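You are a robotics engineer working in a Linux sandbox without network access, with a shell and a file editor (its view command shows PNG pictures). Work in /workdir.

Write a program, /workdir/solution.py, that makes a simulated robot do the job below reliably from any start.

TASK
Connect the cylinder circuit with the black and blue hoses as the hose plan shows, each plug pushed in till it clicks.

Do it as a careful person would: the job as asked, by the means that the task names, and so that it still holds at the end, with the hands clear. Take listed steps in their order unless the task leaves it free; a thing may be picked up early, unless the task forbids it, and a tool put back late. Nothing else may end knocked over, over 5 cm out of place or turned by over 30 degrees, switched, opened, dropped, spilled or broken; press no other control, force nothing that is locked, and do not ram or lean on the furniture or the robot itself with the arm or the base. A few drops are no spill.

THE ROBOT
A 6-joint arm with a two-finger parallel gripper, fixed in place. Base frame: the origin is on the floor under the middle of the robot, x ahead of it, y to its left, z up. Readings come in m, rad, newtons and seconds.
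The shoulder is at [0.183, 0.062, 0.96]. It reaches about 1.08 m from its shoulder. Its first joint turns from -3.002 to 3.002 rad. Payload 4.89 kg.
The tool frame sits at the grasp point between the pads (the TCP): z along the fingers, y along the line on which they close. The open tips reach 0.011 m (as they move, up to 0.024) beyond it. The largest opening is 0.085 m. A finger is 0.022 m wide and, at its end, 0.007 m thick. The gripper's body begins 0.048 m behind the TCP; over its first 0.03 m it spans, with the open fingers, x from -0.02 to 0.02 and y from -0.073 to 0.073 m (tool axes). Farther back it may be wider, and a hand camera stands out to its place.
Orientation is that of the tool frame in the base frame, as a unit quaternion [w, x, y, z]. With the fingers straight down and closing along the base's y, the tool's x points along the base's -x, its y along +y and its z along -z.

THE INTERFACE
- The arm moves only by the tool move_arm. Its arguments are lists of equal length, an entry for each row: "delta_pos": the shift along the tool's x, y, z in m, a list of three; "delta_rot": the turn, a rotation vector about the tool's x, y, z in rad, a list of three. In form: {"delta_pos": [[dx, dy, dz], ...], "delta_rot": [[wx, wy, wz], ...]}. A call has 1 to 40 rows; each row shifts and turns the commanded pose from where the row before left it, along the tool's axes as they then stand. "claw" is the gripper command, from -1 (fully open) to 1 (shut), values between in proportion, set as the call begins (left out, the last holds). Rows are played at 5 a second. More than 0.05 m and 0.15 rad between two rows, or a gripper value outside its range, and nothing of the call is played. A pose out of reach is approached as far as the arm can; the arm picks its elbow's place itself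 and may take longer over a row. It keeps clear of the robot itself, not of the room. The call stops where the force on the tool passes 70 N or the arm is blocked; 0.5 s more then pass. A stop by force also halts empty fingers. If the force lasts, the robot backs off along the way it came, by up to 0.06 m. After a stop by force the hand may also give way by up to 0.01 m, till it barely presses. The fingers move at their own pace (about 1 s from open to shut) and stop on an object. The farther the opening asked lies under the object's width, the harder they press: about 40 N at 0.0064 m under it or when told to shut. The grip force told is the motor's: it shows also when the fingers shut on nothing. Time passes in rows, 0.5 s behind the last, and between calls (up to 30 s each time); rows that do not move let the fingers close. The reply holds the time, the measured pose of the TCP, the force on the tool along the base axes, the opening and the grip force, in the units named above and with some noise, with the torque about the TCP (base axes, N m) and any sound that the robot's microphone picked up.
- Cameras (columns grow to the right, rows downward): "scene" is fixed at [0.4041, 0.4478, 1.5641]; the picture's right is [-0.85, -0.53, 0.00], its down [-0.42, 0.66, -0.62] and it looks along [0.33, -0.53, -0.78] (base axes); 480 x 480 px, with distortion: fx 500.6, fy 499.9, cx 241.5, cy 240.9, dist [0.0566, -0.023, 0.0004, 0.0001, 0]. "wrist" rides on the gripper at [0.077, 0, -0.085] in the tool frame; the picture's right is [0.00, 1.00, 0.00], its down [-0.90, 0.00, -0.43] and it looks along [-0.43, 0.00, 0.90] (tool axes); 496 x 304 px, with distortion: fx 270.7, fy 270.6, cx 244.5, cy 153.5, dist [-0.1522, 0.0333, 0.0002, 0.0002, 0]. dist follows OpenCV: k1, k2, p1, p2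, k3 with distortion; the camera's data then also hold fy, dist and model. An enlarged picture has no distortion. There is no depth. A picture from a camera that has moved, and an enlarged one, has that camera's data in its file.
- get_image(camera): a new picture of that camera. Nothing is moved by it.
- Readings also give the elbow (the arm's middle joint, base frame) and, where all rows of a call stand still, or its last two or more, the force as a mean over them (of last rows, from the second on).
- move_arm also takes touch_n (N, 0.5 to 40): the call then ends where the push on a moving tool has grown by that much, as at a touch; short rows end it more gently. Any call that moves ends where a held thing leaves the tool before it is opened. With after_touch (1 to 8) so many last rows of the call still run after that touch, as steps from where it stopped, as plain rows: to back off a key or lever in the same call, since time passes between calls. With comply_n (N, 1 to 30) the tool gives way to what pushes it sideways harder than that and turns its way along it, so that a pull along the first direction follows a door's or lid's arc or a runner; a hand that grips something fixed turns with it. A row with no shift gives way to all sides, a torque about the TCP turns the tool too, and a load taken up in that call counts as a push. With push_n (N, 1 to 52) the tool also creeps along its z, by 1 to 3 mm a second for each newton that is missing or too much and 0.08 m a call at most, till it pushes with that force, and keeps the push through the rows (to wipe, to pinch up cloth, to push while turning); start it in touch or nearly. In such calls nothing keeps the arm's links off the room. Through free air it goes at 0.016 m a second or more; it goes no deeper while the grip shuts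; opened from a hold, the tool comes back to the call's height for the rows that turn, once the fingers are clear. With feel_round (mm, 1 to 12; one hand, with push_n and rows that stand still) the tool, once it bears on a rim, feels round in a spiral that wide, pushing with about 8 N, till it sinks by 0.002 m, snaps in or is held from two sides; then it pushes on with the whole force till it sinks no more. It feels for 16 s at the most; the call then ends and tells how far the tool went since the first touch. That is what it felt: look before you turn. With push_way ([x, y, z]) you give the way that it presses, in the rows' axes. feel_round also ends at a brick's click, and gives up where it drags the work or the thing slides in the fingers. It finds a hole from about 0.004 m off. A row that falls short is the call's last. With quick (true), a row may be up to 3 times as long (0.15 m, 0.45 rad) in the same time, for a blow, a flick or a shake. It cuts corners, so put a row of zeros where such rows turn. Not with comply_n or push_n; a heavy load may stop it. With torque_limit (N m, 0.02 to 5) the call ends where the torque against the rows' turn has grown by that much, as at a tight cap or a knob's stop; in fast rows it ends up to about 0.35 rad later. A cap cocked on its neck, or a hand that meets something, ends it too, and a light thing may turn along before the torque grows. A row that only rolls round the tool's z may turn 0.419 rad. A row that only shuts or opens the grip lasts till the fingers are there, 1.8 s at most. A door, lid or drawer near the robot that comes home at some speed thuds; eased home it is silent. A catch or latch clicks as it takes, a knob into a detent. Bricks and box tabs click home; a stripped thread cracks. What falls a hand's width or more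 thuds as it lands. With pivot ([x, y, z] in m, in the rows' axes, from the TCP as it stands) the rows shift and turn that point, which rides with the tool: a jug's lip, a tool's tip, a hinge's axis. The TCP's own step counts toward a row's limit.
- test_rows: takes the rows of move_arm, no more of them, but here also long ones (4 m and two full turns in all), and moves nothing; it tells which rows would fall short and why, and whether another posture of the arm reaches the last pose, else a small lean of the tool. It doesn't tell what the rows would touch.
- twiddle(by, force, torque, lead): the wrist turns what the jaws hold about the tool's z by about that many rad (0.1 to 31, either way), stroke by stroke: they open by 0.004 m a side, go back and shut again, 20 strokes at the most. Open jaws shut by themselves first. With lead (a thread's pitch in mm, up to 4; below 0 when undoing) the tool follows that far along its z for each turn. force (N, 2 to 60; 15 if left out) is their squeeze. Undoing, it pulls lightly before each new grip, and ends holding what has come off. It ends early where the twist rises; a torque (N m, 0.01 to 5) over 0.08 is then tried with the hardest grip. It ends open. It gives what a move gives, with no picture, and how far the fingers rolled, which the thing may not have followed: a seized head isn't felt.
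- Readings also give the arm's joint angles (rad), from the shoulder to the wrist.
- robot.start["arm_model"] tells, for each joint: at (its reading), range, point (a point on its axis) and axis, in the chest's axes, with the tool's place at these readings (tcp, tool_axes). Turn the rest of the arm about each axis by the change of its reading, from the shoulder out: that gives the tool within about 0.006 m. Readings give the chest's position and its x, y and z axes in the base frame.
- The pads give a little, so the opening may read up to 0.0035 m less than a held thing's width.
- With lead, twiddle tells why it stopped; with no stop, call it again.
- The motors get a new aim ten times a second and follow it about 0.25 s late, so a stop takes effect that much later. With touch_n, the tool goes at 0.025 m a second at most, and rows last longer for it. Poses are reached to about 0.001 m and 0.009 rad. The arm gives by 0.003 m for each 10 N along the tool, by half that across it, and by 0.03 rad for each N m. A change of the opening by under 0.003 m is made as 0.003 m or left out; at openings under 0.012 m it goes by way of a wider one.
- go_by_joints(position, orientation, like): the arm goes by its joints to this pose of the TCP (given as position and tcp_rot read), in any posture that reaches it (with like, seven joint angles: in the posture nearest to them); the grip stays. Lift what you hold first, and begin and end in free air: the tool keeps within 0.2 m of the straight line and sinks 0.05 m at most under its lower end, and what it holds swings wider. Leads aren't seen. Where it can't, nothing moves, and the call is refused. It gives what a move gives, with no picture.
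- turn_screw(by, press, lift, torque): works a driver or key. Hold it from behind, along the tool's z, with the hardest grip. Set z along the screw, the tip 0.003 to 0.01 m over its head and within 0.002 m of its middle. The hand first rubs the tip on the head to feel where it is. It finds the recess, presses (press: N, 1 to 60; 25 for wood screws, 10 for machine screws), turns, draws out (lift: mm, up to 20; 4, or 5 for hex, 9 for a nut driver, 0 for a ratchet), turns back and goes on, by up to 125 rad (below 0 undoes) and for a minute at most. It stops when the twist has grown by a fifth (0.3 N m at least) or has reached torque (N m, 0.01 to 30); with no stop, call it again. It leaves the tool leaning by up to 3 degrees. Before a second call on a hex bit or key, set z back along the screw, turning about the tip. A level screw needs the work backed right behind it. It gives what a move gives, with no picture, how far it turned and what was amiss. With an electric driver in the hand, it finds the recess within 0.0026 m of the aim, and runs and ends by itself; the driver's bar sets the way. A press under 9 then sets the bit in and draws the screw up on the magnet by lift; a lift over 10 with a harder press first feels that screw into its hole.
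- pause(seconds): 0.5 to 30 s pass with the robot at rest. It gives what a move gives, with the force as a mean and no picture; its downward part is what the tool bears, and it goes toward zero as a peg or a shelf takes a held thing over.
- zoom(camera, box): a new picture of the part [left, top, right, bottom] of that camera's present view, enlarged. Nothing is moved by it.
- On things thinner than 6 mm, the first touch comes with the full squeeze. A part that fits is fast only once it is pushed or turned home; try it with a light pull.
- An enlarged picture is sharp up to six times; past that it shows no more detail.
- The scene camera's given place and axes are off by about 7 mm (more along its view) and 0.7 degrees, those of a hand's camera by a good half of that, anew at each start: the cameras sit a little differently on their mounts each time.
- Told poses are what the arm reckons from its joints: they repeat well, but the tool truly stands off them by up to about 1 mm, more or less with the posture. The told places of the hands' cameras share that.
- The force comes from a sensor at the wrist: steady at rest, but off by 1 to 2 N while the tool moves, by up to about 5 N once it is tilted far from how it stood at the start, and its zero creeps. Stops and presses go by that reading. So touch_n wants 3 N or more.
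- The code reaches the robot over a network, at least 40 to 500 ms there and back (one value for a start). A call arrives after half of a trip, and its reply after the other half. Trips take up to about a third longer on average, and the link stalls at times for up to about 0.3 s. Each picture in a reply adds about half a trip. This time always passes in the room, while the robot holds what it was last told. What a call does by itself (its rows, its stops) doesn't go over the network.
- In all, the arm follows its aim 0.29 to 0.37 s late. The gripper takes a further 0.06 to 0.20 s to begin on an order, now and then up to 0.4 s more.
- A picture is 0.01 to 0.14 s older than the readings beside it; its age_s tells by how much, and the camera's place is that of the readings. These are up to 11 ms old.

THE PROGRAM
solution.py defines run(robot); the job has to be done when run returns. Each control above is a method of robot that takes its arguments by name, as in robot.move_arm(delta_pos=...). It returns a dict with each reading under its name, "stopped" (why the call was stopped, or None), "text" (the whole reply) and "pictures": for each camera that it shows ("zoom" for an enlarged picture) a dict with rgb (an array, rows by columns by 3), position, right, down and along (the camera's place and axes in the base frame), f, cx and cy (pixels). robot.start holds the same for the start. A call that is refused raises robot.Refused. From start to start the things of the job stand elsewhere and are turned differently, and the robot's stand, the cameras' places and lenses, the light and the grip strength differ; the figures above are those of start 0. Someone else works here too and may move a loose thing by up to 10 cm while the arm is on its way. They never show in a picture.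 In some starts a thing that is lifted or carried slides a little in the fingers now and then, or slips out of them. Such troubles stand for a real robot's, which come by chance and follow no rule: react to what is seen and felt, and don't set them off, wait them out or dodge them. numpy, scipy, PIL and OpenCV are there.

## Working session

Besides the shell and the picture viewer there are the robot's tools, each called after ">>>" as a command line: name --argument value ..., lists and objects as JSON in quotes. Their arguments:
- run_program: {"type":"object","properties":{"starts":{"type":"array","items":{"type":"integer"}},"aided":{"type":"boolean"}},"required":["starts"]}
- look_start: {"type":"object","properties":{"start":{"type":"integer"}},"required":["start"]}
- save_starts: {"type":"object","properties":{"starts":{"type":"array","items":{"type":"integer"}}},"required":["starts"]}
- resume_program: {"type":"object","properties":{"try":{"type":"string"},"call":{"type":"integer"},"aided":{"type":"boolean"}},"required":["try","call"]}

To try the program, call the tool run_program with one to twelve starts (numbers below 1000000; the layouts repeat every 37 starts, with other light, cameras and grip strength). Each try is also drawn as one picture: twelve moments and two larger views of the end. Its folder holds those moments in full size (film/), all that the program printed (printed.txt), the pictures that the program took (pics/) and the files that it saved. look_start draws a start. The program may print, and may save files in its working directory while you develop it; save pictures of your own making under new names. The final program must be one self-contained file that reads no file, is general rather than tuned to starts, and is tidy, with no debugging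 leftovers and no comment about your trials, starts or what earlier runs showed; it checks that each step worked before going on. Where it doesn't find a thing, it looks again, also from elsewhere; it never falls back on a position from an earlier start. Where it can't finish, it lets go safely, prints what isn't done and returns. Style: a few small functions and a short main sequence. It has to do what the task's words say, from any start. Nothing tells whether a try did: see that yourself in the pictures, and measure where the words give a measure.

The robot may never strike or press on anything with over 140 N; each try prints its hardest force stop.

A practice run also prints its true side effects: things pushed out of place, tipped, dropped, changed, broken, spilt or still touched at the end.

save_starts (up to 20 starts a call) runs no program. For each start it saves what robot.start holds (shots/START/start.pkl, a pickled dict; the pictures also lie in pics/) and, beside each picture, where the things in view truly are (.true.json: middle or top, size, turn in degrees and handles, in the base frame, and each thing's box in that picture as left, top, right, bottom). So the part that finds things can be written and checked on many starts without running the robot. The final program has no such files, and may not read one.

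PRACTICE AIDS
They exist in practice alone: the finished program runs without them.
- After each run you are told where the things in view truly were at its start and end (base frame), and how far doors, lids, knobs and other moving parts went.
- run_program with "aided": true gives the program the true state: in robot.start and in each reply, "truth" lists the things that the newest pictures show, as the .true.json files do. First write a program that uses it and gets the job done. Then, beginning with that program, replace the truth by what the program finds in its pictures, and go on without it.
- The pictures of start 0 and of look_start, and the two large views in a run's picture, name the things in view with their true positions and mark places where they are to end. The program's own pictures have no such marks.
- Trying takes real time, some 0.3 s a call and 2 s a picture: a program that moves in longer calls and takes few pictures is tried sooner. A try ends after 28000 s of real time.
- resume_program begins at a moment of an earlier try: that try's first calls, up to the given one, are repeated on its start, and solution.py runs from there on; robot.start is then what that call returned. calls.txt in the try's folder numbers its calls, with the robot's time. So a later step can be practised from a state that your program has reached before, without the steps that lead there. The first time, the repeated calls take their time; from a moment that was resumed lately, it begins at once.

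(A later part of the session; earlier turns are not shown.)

>>> run_program --starts '[197,198,201,203,204,205,206,207,209,214,215,219]'

```text
start 197: the program ran to its end; ended at 629 s after 345 calls; force stops 0; side effects: none; picture: runs/026_start197/film.png
truly, at the start (base frame, m): black hose middle [0.808, -0.088, 0.743]; black hose plug middle [0.809, 0.042, 0.746], turned 177.0 degrees; black hose plug middle [0.806, -0.217, 0.746], turned 177.0 degrees; black hose middle [0.839, -0.224, 0.743]; black hose plug middle [0.896, -0.108, 0.746], turned 152.0 degrees; black hose plug middle [0.783, -0.341, 0.746], turned 152.0 degrees; blue hose middle [0.728, -0.054, 0.743]; blue hose plug middle [0.706, 0.15, 0.746], turned -179.0 degrees; blue hose plug middle [0.749, -0.257, 0.746], turned -179.0 degrees; blue hose middle [0.682, -0.05, 0.743]; blue hose plug middle [0.665, 0.154, 0.746], turned 179.0 degrees; blue hose plug middle [0.699, -0.254, 0.746], turned 179.0 degrees; blue hose middle [0.656, -0.123, 0.743]; blue hose plug middle [0.655, 0.082, 0.746], turned 175.0 degrees; blue hose plug middle [0.656, -0.328, 0.746], turned 175.0 degrees
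truly, at the end (base frame, m): black hose middle [0.836, 0.056, 0.77]; black hose plug middle [0.909, 0.078, 0.778], turned 65.0 degrees; black hose plug middle [0.909, 0.024, 0.778], turned -87.0 degrees; black hose middle [0.837, -0.041, 0.77]; black hose plug middle [0.909, -0.008, 0.778], turned 41.0 degrees; black hose plug middle [0.909, -0.062, 0.778], turned -75.0 degrees; blue hose middle [0.812, 0.012, 0.758]; blue hose plug middle [0.909, 0.11, 0.778], turned 15.0 degrees; blue hose plug middle [0.909, -0.094, 0.778], turned -179.0 degrees; blue hose middle [0.802, -0.177, 0.759]; blue hose plug middle [0.908, -0.126, 0.778], turned -20.0 degrees; blue hose plug middle [0.908, -0.219, 0.778], turned 98.0 degrees; blue hose middle [0.806, -0.232, 0.761]; blue hose plug middle [0.908, -0.158, 0.778], turned 108.0 degrees; blue hose plug middle [0.908, -0.319, 0.778], turned -42.0 degrees
All five hoses are connected.

start 198: the program ran to its end; ended at 792 s after 382 calls; force stops 0; side effects: none; picture: runs/026_start198/film.png
truly, at the start (base frame, m): black hose middle [0.75, -0.047, 0.743]; black hose plug middle [0.71, 0.076, 0.746], turned -164.0 degrees; black hose plug middle [0.79, -0.17, 0.746], turned -164.0 degrees; black hose middle [0.742, -0.258, 0.743]; black hose plug middle [0.702, -0.134, 0.746], turned -164.0 degrees; black hose plug middle [0.782, -0.381, 0.746], turned -164.0 degrees; blue hose middle [0.658, -0.288, 0.743]; blue hose plug middle [0.665, -0.083, 0.746], turned 171.0 degrees; blue hose plug middle [0.65, -0.492, 0.746], turned 171.0 degrees; blue hose middle [0.582, -0.113, 0.743]; blue hose plug middle [0.53, 0.085, 0.746], turned -175.0 degrees; blue hose plug middle [0.647, -0.308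, 0.746], turned -168.0 degrees; blue hose middle [0.581, -0.215, 0.743]; blue hose plug middle [0.528, -0.017, 0.746], turned -168.0 degrees; blue hose plug middle [0.623, -0.415, 0.746], turned -175.0 degrees; coil spring middle [0.583, 0.18, 0.748], turned 120.0 degrees
truly, at the end (base frame, m): black hose middle [0.737, 0.004, 0.768]; black hose plug middle [0.809, 0.028, 0.778], turned 55.0 degrees; black hose plug middle [0.809, -0.026, 0.778], turned -179.0 degrees; black hose middle [0.736, -0.09, 0.77]; black hose plug middle [0.809, -0.058, 0.778], turned -29.0 degrees; black hose plug middle [0.808, -0.112, 0.778], turned -87.0 degrees; blue hose middle [0.706, -0.284, 0.76]; blue hose plug middle [0.809, -0.208, 0.778], turned -12.0 degrees; blue hose plug middle [0.809, -0.37, 0.778], turned -108.0 degrees; blue hose middle [0.712, -0.048, 0.758]; blue hose plug middle [0.809, 0.06, 0.778], turned -85.0 degrees; blue hose plug middle [0.809, -0.144, 0.778], turned -90.0 degrees; blue hose middle [0.703, -0.217, 0.759]; blue hose plug middle [0.809, -0.176, 0.778], turned -80.0 degrees; blue hose plug middle [0.809, -0.27, 0.778], turned -176.0 degrees
All five hoses are connected.

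start 201: the program ran to its end; ended at 1074 s after 494 calls; force stops 0; side effects: none; picture: runs/026_start201/film.png
truly, at the start (base frame, m): black hose middle [0.863, -0.013, 0.743]; black hose plug middle [0.846, 0.115, 0.746], turned -175.0 degrees; black hose plug middle [0.88, -0.142, 0.746], turned -175.0 degrees; black hose middle [0.841, -0.167, 0.744]; black hose plug middle [0.779, -0.054, 0.747], turned -57.0 degrees; black hose plug middle [0.886, -0.289, 0.746], turned -163.0 degrees; blue hose middle [0.768, -0.173, 0.744]; blue hose plug middle [0.772, 0.032, 0.747], turned -91.0 degrees; blue hose plug middle [0.769, -0.377, 0.746], turned 180.0 degrees; blue hose middle [0.764, -0.121, 0.743]; blue hose plug middle [0.71, 0.076, 0.746], turned -172.0 degrees; blue hose plug middle [0.821, -0.318, 0.746], turned -171.0 degrees; blue hose middle [0.777, -0.015, 0.743]; blue hose plug middle [0.72, 0.181, 0.746], turned -163.0 degrees; blue hose plug middle [0.822, -0.213, 0.746], turned -167.0 degrees; coil spring middle [0.683, 0.23, 0.748], turned 120.0 degrees
truly, at the end (base frame, m): black hose middle [0.836, 0.055, 0.769]; black hose plug middle [0.908, 0.078, 0.778], turned 47.0 degrees; black hose plug middle [0.909, 0.024, 0.778], turned -107.0 degrees; black hose middle [0.839, -0.035, 0.763]; black hose plug middle [0.908, -0.008, 0.778], turned 177.0 degrees; black hose plug middle [0.909, -0.062, 0.778], turned -89.0 degrees; blue hose middle [0.802, -0.167, 0.758]; blue hose plug middle [0.908, -0.126, 0.778], turned -9.0 degrees; blue hose plug middle [0.908, -0.22, 0.778], turned 144.0 degrees; blue hose middle [0.812, 0.004, 0.758]; blue hose plug middle [0.909, 0.11, 0.778], turned -19.0 degrees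; blue hose plug middle [0.909, -0.094, 0.778], turned -90.0 degrees; blue hose middle [0.806, -0.234, 0.761]; blue hose plug middle [0.908, -0.158, 0.778], turned 31.0 degrees; blue hose plug middle [0.908, -0.32, 0.778], turned 88.0 degrees
All five hoses are connected.

start 203: the program ran to its end; ended at 991 s after 465 calls; force stops 0; side effects: none; picture: runs/026_start203/film.png
truly, at the start (base frame, m): black hose middle [0.833, -0.035, 0.745]; black hose plug middle [0.826, 0.094, 0.746], turned -180.0 degrees; black hose plug middle [0.844, -0.164, 0.746], turned -160.0 degrees; black hose middle [0.803, -0.119, 0.743]; black hose plug middle [0.846, 0.002, 0.746], turned 146.0 degrees; black hose plug middle [0.761, -0.241, 0.746], turned 170.0 degrees; blue hose middle [0.781, -0.011, 0.744]; blue hose plug middle [0.767, 0.191, 0.746], turned -175.0 degrees; blue hose plug middle [0.815, -0.212, 0.746], turned -153.0 degrees; blue hose middle [0.723, -0.125, 0.743]; blue hose plug middle [0.731, 0.079, 0.746], turned 172.0 degrees; blue hose plug middle [0.714, -0.33, 0.746], turned 172.0 degrees; blue hose middle [0.599, -0.022, 0.743]; blue hose plug middle [0.606, 0.183, 0.746], turned 173.0 degrees; blue hose plug middle [0.593, -0.226, 0.746], turned 173.0 degrees; coil spring middle [0.633, 0.36, 0.748], turned 50.0 degrees
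truly, at the end (base frame, m): black hose middle [0.788, 0.098, 0.763]; black hose plug middle [0.858, 0.127, 0.778], turned -84.0 degrees; black hose plug middle [0.859, 0.074, 0.778], turned -93.0 degrees; black hose middle [0.787, 0.01, 0.77]; black hose plug middle [0.859, 0.042, 0.778], turned 73.0 degrees; black hose plug middle [0.859, -0.012, 0.778], turned -67.0 degrees; blue hose middle [0.752, -0.117, 0.759]; blue hose plug middle [0.859, -0.076, 0.778], turned -33.0 degrees; blue hose plug middle [0.858, -0.17, 0.778], turned -74.0 degrees; blue hose middle [0.762, 0.055, 0.758]; blue hose plug middle [0.859, 0.16, 0.778], turned -83.0 degrees; blue hose plug middle [0.859, -0.044, 0.778], turned 172.0 degrees; blue hose middle [0.756, -0.183, 0.76]; blue hose plug middle [0.859, -0.108, 0.778], turned -4.0 degrees; blue hose plug middle [0.859, -0.27, 0.778], turned 104.0 degrees
All five hoses are connected.

start 204: the program ran to its end; ended at 759 s after 406 calls; force stops 0; side effects: none; picture: runs/026_start204/film.png
truly, at the start (base frame, m): black hose middle [0.856, -0.06, 0.743]; black hose plug middle [0.889, 0.065, 0.746], turned 163.0 degrees; black hose plug middle [0.823, -0.186, 0.746], turned 163.0 degrees; black hose middle [0.787, -0.119, 0.743]; black hose plug middle [0.783, 0.011, 0.746], turned 179.0 degrees; black hose plug middle [0.791, -0.249, 0.746], turned 180.0 degrees; blue hose middle [0.724, -0.017, 0.743]; blue hose plug middle [0.72, 0.188, 0.746], turned 177.0 degrees; blue hose plug middle [0.728, -0.222, 0.746], turned 177.0 degrees; blue hose middle [0.718, -0.214, 0.743]; blue hose plug middle [0.714, -0.009, 0.746], turned 172.0 degrees; blue hose plug middle [0.721, -0.418, 0.746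], turned 175.0 degrees; blue hose middle [0.678, -0.102, 0.743]; blue hose plug middle [0.689, 0.102, 0.746], turned 172.0 degrees; blue hose plug middle [0.666, -0.307, 0.746], turned 172.0 degrees
truly, at the end (base frame, m): black hose middle [0.836, -0.032, 0.771]; black hose plug middle [0.909, -0.008, 0.778], turned -83.0 degrees; black hose plug middle [0.908, -0.062, 0.778], turned -81.0 degrees; black hose middle [0.836, 0.045, 0.769]; black hose plug middle [0.908, 0.078, 0.778], turned 14.0 degrees; black hose plug middle [0.908, 0.024, 0.778], turned 102.0 degrees; blue hose middle [0.803, -0.165, 0.758]; blue hose plug middle [0.908, -0.125, 0.778], turned -37.0 degrees; blue hose plug middle [0.908, -0.22, 0.777], turned 149.0 degrees; blue hose middle [0.806, -0.242, 0.759]; blue hose plug middle [0.908, -0.158, 0.778], turned 26.0 degrees; blue hose plug middle [0.908, -0.32, 0.778], turned -66.0 degrees; blue hose middle [0.812, 0.013, 0.759]; blue hose plug middle [0.909, 0.11, 0.778], turned 79.0 degrees; blue hose plug middle [0.908, -0.094, 0.778], turned -72.0 degrees
All five hoses are connected.

start 205: the program ran to its end; ended at 651 s after 352 calls; force stops 0; side effects: none; picture: runs/026_start205/film.png
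truly, at the start (base frame, m): black hose middle [0.721, -0.158, 0.743]; black hose plug middle [0.694, -0.031, 0.746], turned -171.0 degrees; black hose plug middle [0.748, -0.285, 0.746], turned -170.0 degrees; black hose middle [0.684, -0.244, 0.743]; black hose plug middle [0.698, -0.115, 0.746], turned 116.0 degrees; black hose plug middle [0.67, -0.373, 0.746], turned 170.0 degrees; blue hose middle [0.611, -0.224, 0.743]; blue hose plug middle [0.609, -0.02, 0.746], turned 176.0 degrees; blue hose plug middle [0.613, -0.429, 0.746], turned 175.0 degrees; blue hose middle [0.567, -0.126, 0.743]; blue hose plug middle [0.564, 0.079, 0.746], turned 175.0 degrees; blue hose plug middle [0.57, -0.331, 0.746], turned 175.0 degrees; blue hose middle [0.515, -0.19, 0.743]; blue hose plug middle [0.525, 0.015, 0.746], turned 172.0 degrees; blue hose plug middle [0.505, -0.394, 0.746], turned 172.0 degrees; coil spring middle [0.533, 0.23, 0.748], turned 120.0 degrees
truly, at the end (base frame, m): black hose middle [0.687, 0.052, 0.765]; black hose plug middle [0.759, 0.078, 0.778], turned -20.0 degrees; black hose plug middle [0.759, 0.024, 0.778], turned -113.0 degrees; black hose middle [0.687, -0.042, 0.77]; black hose plug middle [0.759, -0.008, 0.778], turned -78.0 degrees; black hose plug middle [0.759, -0.062, 0.778], turned -87.0 degrees; blue hose middle [0.662, 0.01, 0.758]; blue hose plug middle [0.759, 0.11, 0.778], turned -80.0 degrees; blue hose plug middle [0.759, -0.094, 0.778], turned 87.0 degrees; blue hose middle [0.652, -0.179, 0.759]; blue hose plug middle [0.758, -0.126, 0.778], turned -54.0 degrees; blue hose plug middle [0.759, -0.22, 0.778], turned 134.0 degrees; blue hose middle [0.656, -0.235, 0.761]; blue hose plug middle [0.759, -0.158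, 0.778], turned 37.0 degrees; blue hose plug middle [0.759, -0.321, 0.778], turned -93.0 degrees
All five hoses are connected.

start 206: the program ran to its end; ended at 744 s after 393 calls; force stops 0; side effects: none; picture: runs/026_start206/film.png
truly, at the start (base frame, m): black hose middle [0.732, -0.025, 0.743]; black hose plug middle [0.746, 0.104, 0.746], turned 171.0 degrees; black hose plug middle [0.717, -0.154, 0.746], turned 171.0 degrees; black hose middle [0.785, -0.15, 0.743]; black hose plug middle [0.766, -0.021, 0.746], turned -174.0 degrees; black hose plug middle [0.803, -0.278, 0.746], turned -174.0 degrees; blue hose middle [0.698, -0.14, 0.743]; blue hose plug middle [0.678, 0.064, 0.746], turned -179.0 degrees; blue hose plug middle [0.719, -0.343, 0.746], turned -179.0 degrees; blue hose middle [0.579, -0.017, 0.743]; blue hose plug middle [0.54, 0.184, 0.746], turned -174.0 degrees; blue hose plug middle [0.619, -0.218, 0.746], turned -175.0 degrees; blue hose middle [0.544, -0.078, 0.743]; blue hose plug middle [0.536, 0.127, 0.746], turned 177.0 degrees; blue hose plug middle [0.553, -0.282, 0.746], turned 177.0 degrees
truly, at the end (base frame, m): black hose middle [0.736, 0.055, 0.77]; black hose plug middle [0.809, 0.078, 0.778], turned -65.0 degrees; black hose plug middle [0.809, 0.024, 0.778], turned -89.0 degrees; black hose middle [0.737, -0.041, 0.769]; black hose plug middle [0.809, -0.008, 0.778], turned -79.0 degrees; black hose plug middle [0.809, -0.062, 0.778], turned -91.0 degrees; blue hose middle [0.712, 0.012, 0.758]; blue hose plug middle [0.809, 0.11, 0.778], turned -46.0 degrees; blue hose plug middle [0.809, -0.094, 0.778], turned -156.0 degrees; blue hose middle [0.702, -0.176, 0.759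]; blue hose plug middle [0.809, -0.126, 0.778], turned 5.0 degrees; blue hose plug middle [0.809, -0.22, 0.778], turned -126.0 degrees; blue hose middle [0.706, -0.234, 0.76]; blue hose plug middle [0.809, -0.158, 0.778], turned 122.0 degrees; blue hose plug middle [0.808, -0.32, 0.777], turned 169.0 degrees
All five hoses are connected.

start 207: the program ran to its end; ended at 897 s after 442 calls; force stops 0; side effects: none; picture: runs/026_start207/film.png
truly, at the start (base frame, m): black hose middle [0.734, -0.138, 0.743]; black hose plug middle [0.698, -0.014, 0.746], turned -166.0 degrees; black hose plug middle [0.77, -0.263, 0.746], turned -166.0 degrees; black hose middle [0.706, -0.255, 0.743]; black hose plug middle [0.675, -0.129, 0.746], turned -168.0 degrees; black hose plug middle [0.737, -0.381, 0.746], turned -168.0 degrees; blue hose middle [0.635, -0.109, 0.743]; blue hose plug middle [0.651, 0.095, 0.746], turned 171.0 degrees; blue hose plug middle [0.619, -0.313, 0.746], turned 170.0 degrees; blue hose middle [0.651, -0.221, 0.743]; blue hose plug middle [0.661, -0.017, 0.746], turned 172.0 degrees; blue hose plug middle [0.642, -0.426, 0.746], turned 172.0 degrees; blue hose middle [0.57, -0.13, 0.743]; blue hose plug middle [0.598, 0.072, 0.746], turned 167.0 degrees; blue hose plug middle [0.542, -0.333, 0.746], turned 167.0 degrees
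truly, at the end (base frame, m): black hose middle [0.737, 0.004, 0.769]; black hose plug middle [0.809, 0.028, 0.778], turned -54.0 degrees; black hose plug middle [0.809, -0.026, 0.778], turned -116.0 degrees; black hose middle [0.737, -0.093, 0.77]; black hose plug middle [0.809, -0.058, 0.778], turned -81.0 degrees; black hose plug middle [0.809, -0.113, 0.778], turned -92.0 degrees; blue hose middle [0.712, -0.039, 0.758]; blue hose plug middle [0.809, 0.06, 0.778], turned -37.0 degrees; blue hose plug middle [0.809, -0.144, 0.778], turned 146.0 degrees; blue hose middle [0.706, -0.293, 0.759]; blue hose plug middle [0.809, -0.208, 0.778], turned -79.0 degrees; blue hose plug middle [0.808, -0.37, 0.778], turned -175.0 degrees; blue hose middle [0.702, -0.218, 0.759]; blue hose plug middle [0.809, -0.176, 0.778], turned 42.0 degrees; blue hose plug middle [0.808, -0.27, 0.778], turned -57.0 degrees
All five hoses are connected.

start 209: the program ran to its end; ended at 757 s after 347 calls; force stops 0; side effects: none; picture: runs/026_start209/film.png
truly, at the start (base frame, m): black hose middle [0.747, 0.013, 0.743]; black hose plug middle [0.766, 0.141, 0.746], turned 169.0 degrees; black hose plug middle [0.728, -0.115, 0.746], turned 169.0 degrees; black hose middle [0.68, -0.194, 0.743]; black hose plug middle [0.685, -0.064, 0.746], turned 171.0 degrees; black hose plug middle [0.688, -0.323, 0.746], turned -178.0 degrees; blue hose middle [0.628, -0.19, 0.743]; blue hose plug middle [0.683, 0.007, 0.746], turned 164.0 degrees; blue hose plug middle [0.569, -0.385, 0.746], turned 169.0 degrees; blue hose middle [0.594, -0.155, 0.744]; blue hose plug middle [0.578, 0.049, 0.746], turned -178.0 degrees; blue hose plug middle [0.619,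 -0.358, 0.747], turned -84.0 degrees; blue hose middle [0.556, -0.034, 0.743]; blue hose plug middle [0.577, 0.17, 0.746], turned 169.0 degrees; blue hose plug middle [0.535, -0.238, 0.746], turned 169.0 degrees; coil spring middle [0.663, 0.28, 0.748], turned -20.0 degrees
truly, at the end (base frame, m): black hose middle [0.737, 0.104, 0.768]; black hose plug middle [0.808, 0.128, 0.777], turned -6.0 degrees; black hose plug middle [0.809, 0.074, 0.778], turned -97.0 degrees; black hose middle [0.737, 0.009, 0.77]; black hose plug middle [0.809, 0.042, 0.778], turned 14.0 degrees; black hose plug middle [0.808, -0.012, 0.778], turned -112.0 degrees; blue hose middle [0.706, -0.184, 0.761]; blue hose plug middle [0.808, -0.108, 0.778], turned 54.0 degrees; blue hose plug middle [0.809, -0.27, 0.778], turned -55.0 degrees; blue hose middle [0.703, -0.128, 0.759]; blue hose plug middle [0.809, -0.076, 0.778], turned 54.0 degrees; blue hose plug middle [0.809, -0.17, 0.778], turned 118.0 degrees; blue hose middle [0.712, 0.062, 0.758]; blue hose plug middle [0.809, 0.16, 0.778], turned 1.0 degrees; blue hose plug middle [0.809, -0.044, 0.778], turned -79.0 degrees
All five hoses are connected.

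start 214: the program ran to its end; ended at 681 s after 365 calls; force stops 0; side effects: none; picture: runs/026_start214/film.png
truly, at the start (base frame, m): black hose middle [0.716, -0.093, 0.743]; black hose plug middle [0.719, 0.037, 0.746], turned 176.0 degrees; black hose plug middle [0.712, -0.223, 0.746], turned 176.0 degrees; black hose middle [0.765, -0.321, 0.743]; black hose plug middle [0.758, -0.192, 0.746], turned -179.0 degrees; black hose plug middle [0.773, -0.451, 0.746], turned -179.0 degrees; blue hose middle [0.708, -0.31, 0.743]; blue hose plug middle [0.698, -0.106, 0.746], turned 178.0 degrees; blue hose plug middle [0.719, -0.515, 0.746], turned 178.0 degrees; blue hose middle [0.654, -0.081, 0.743]; blue hose plug middle [0.641, 0.123, 0.746], turned 178.0 degrees; blue hose plug middle [0.667, -0.285, 0.746], turned 178.0 degrees; blue hose middle [0.588, -0.245, 0.743]; blue hose plug middle [0.547, -0.044, 0.746], turned -174.0 degrees; blue hose plug middle [0.629, -0.445, 0.746], turned -174.0 degrees
truly, at the end (base frame, m): black hose middle [0.737, 0.004, 0.769]; black hose plug middle [0.809, 0.028, 0.778], turned 8.0 degrees; black hose plug middle [0.809, -0.026, 0.778], turned -96.0 degrees; black hose middle [0.737, -0.091, 0.77]; black hose plug middle [0.808, -0.058, 0.778], turned 141.0 degrees; black hose plug middle [0.809, -0.112, 0.778], turned -92.0 degrees; blue hose middle [0.703, -0.217, 0.759]; blue hose plug middle [0.809, -0.176, 0.778], turned -15.0 degrees; blue hose plug middle [0.809, -0.27, 0.778], turned -62.0 degrees; blue hose middle [0.712, -0.044, 0.758]; blue hose plug middle [0.808, 0.061, 0.778], turned 100.0 degrees; blue hose plug middle [0.808, -0.144, 0.778], turned -165.0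 degrees; blue hose middle [0.706, -0.282, 0.761]; blue hose plug middle [0.809, -0.208, 0.778], turned -87.0 degrees; blue hose plug middle [0.808, -0.369, 0.778], turned 94.0 degrees
All five hoses are connected.

start 215: the program ran to its end; ended at 715 s after 359 calls; force stops 0; side effects: none; picture: runs/026_start215/film.png
truly, at the start (base frame, m): black hose middle [0.822, 0.076, 0.743]; black hose plug middle [0.817, 0.205, 0.746], turned -180.0 degrees; black hose plug middle [0.827, -0.054, 0.746], turned -180.0 degrees; black hose middle [0.808, -0.108, 0.743]; black hose plug middle [0.819, 0.021, 0.746], turned 173.0 degrees; black hose plug middle [0.797, -0.237, 0.746], turned 173.0 degrees; blue hose middle [0.71, -0.205, 0.743]; blue hose plug middle [0.683, -0.002, 0.746], turned -177.0 degrees; blue hose plug middle [0.736, -0.408, 0.746], turned 180.0 degrees; blue hose middle [0.731, -0.106, 0.743]; blue hose plug middle [0.745, 0.098, 0.746], turned 168.0 degrees; blue hose plug middle [0.716, -0.311, 0.747], turned -95.0 degrees; blue hose middle [0.628, -0.084, 0.743]; blue hose plug middle [0.615, 0.12, 0.746], turned 178.0 degrees; blue hose plug middle [0.64, -0.288, 0.746], turned 178.0 degrees
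truly, at the end (base frame, m): black hose middle [0.786, 0.105, 0.772]; black hose plug middle [0.859, 0.128, 0.778], turned 91.0 degrees; black hose plug middle [0.858, 0.074, 0.778], turned 89.0 degrees; black hose middle [0.787, 0.008, 0.771]; black hose plug middle [0.858, 0.042, 0.778], turned -110.0 degrees; black hose plug middle [0.858, -0.012, 0.778], turned -17.0 degrees; blue hose middle [0.762, 0.063, 0.758]; blue hose plug middle [0.858, 0.16, 0.778], turned 93.0 degrees; blue hose plug middle [0.858, -0.044, 0.778], turned -167.0 degrees; blue hose middle [0.752, -0.128, 0.759]; blue hose plug middle [0.858, -0.076, 0.778], turned -174.0 degrees; blue hose plug middle [0.859, -0.17, 0.778], turned 94.0 degrees; blue hose middle [0.756, -0.184, 0.761]; blue hose plug middle [0.859, -0.108, 0.778], turned -84.0 degrees; blue hose plug middle [0.859, -0.27, 0.778], turned -62.0 degrees
All five hoses are connected.

start 219: the program ran to its end; ended at 888 s after 435 calls; force stops 0; side effects: none; picture: runs/026_start219/film.png
truly, at the start (base frame, m): black hose middle [0.712, -0.151, 0.743]; black hose plug middle [0.678, -0.026, 0.746], turned -167.0 degrees; black hose plug middle [0.747, -0.276, 0.746], turned -167.0 degrees; black hose middle [0.6, -0.118, 0.743]; black hose plug middle [0.622, 0.01, 0.746], turned 163.0 degrees; black hose plug middle [0.586, -0.247, 0.746], turned 173.0 degrees; blue hose middle [0.612, -0.262, 0.743]; blue hose plug middle [0.601, -0.058, 0.747], turned -86.0 degrees; blue hose plug middle [0.622, -0.467, 0.746], turned 180.0 degrees; blue hose middle [0.563, -0.118, 0.743]; blue hose plug middle [0.555, 0.086, 0.746], turned 179.0 degrees; blue hose plug middle [0.57, -0.323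, 0.746], turned 179.0 degrees; blue hose middle [0.536, -0.038, 0.743]; blue hose plug middle [0.549, 0.167, 0.746], turned 171.0 degrees; blue hose plug middle [0.524, -0.242, 0.746], turned 171.0 degrees
truly, at the end (base frame, m): black hose middle [0.686, 0.052, 0.768]; black hose plug middle [0.759, 0.078, 0.778], turned 75.0 degrees; black hose plug middle [0.758, 0.024, 0.778], turned -178.0 degrees; black hose middle [0.687, -0.041, 0.769]; black hose plug middle [0.759, -0.008, 0.778], turned -22.0 degrees; black hose plug middle [0.758, -0.062, 0.778], turned -133.0 degrees; blue hose middle [0.657, -0.241, 0.762]; blue hose plug middle [0.758, -0.159, 0.778], turned -87.0 degrees; blue hose plug middle [0.758, -0.321, 0.778], turned 14.0 degrees; blue hose middle [0.652, -0.178, 0.759]; blue hose plug middle [0.759, -0.126, 0.778], turned -60.0 degrees; blue hose plug middle [0.759, -0.22, 0.778], turned -177.0 degrees; blue hose middle [0.662, 0.009, 0.758]; blue hose plug middle [0.758, 0.109, 0.778], turned 66.0 degrees; blue hose plug middle [0.759, -0.095, 0.778], turned -52.0 degrees
All five hoses are connected.
```

```bash
cd /workdir; python3 - <<'E'
import cv2,numpy as np,glob
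rows=[]
for d in ('026_start201','026_start203'):
    im=cv2.imread(f'runs/{d}/film.png')[600:]
    z=[cv2.imread(f) for f in sorted(glob.glob(f'runs/{d}/pics/*zoom.png'))[-3:]]
    z=np.hstack(z); z=cv2.resize(z,(1280,int(z.shape[0]*1280/z.shape[1])))
    rows+= [im,z]
cv2.imwrite('pics/final_check.png',np.vstack(rows))
E
cmp solution.py runs/026_start219/solution.py && echo same; cat runs/026_start*/printed.txt | sort | uniq -c
```

```text
same
     12 All five hoses are connected.
```

View /workdir/pics/final_check.png

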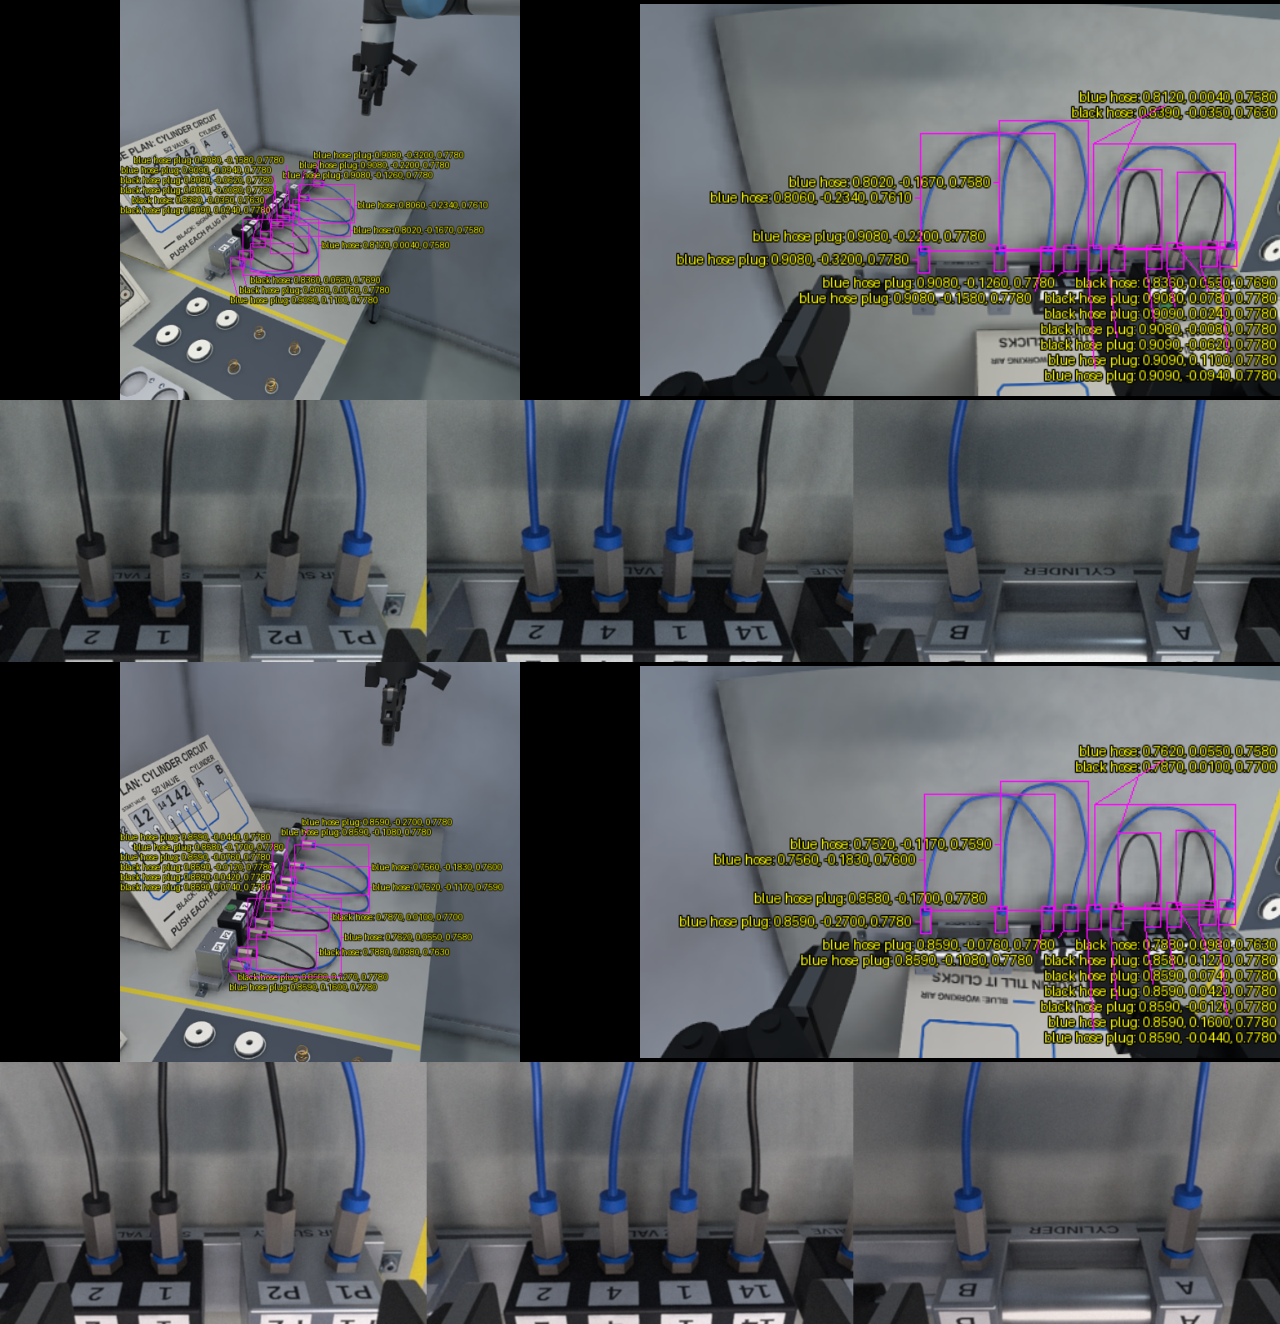

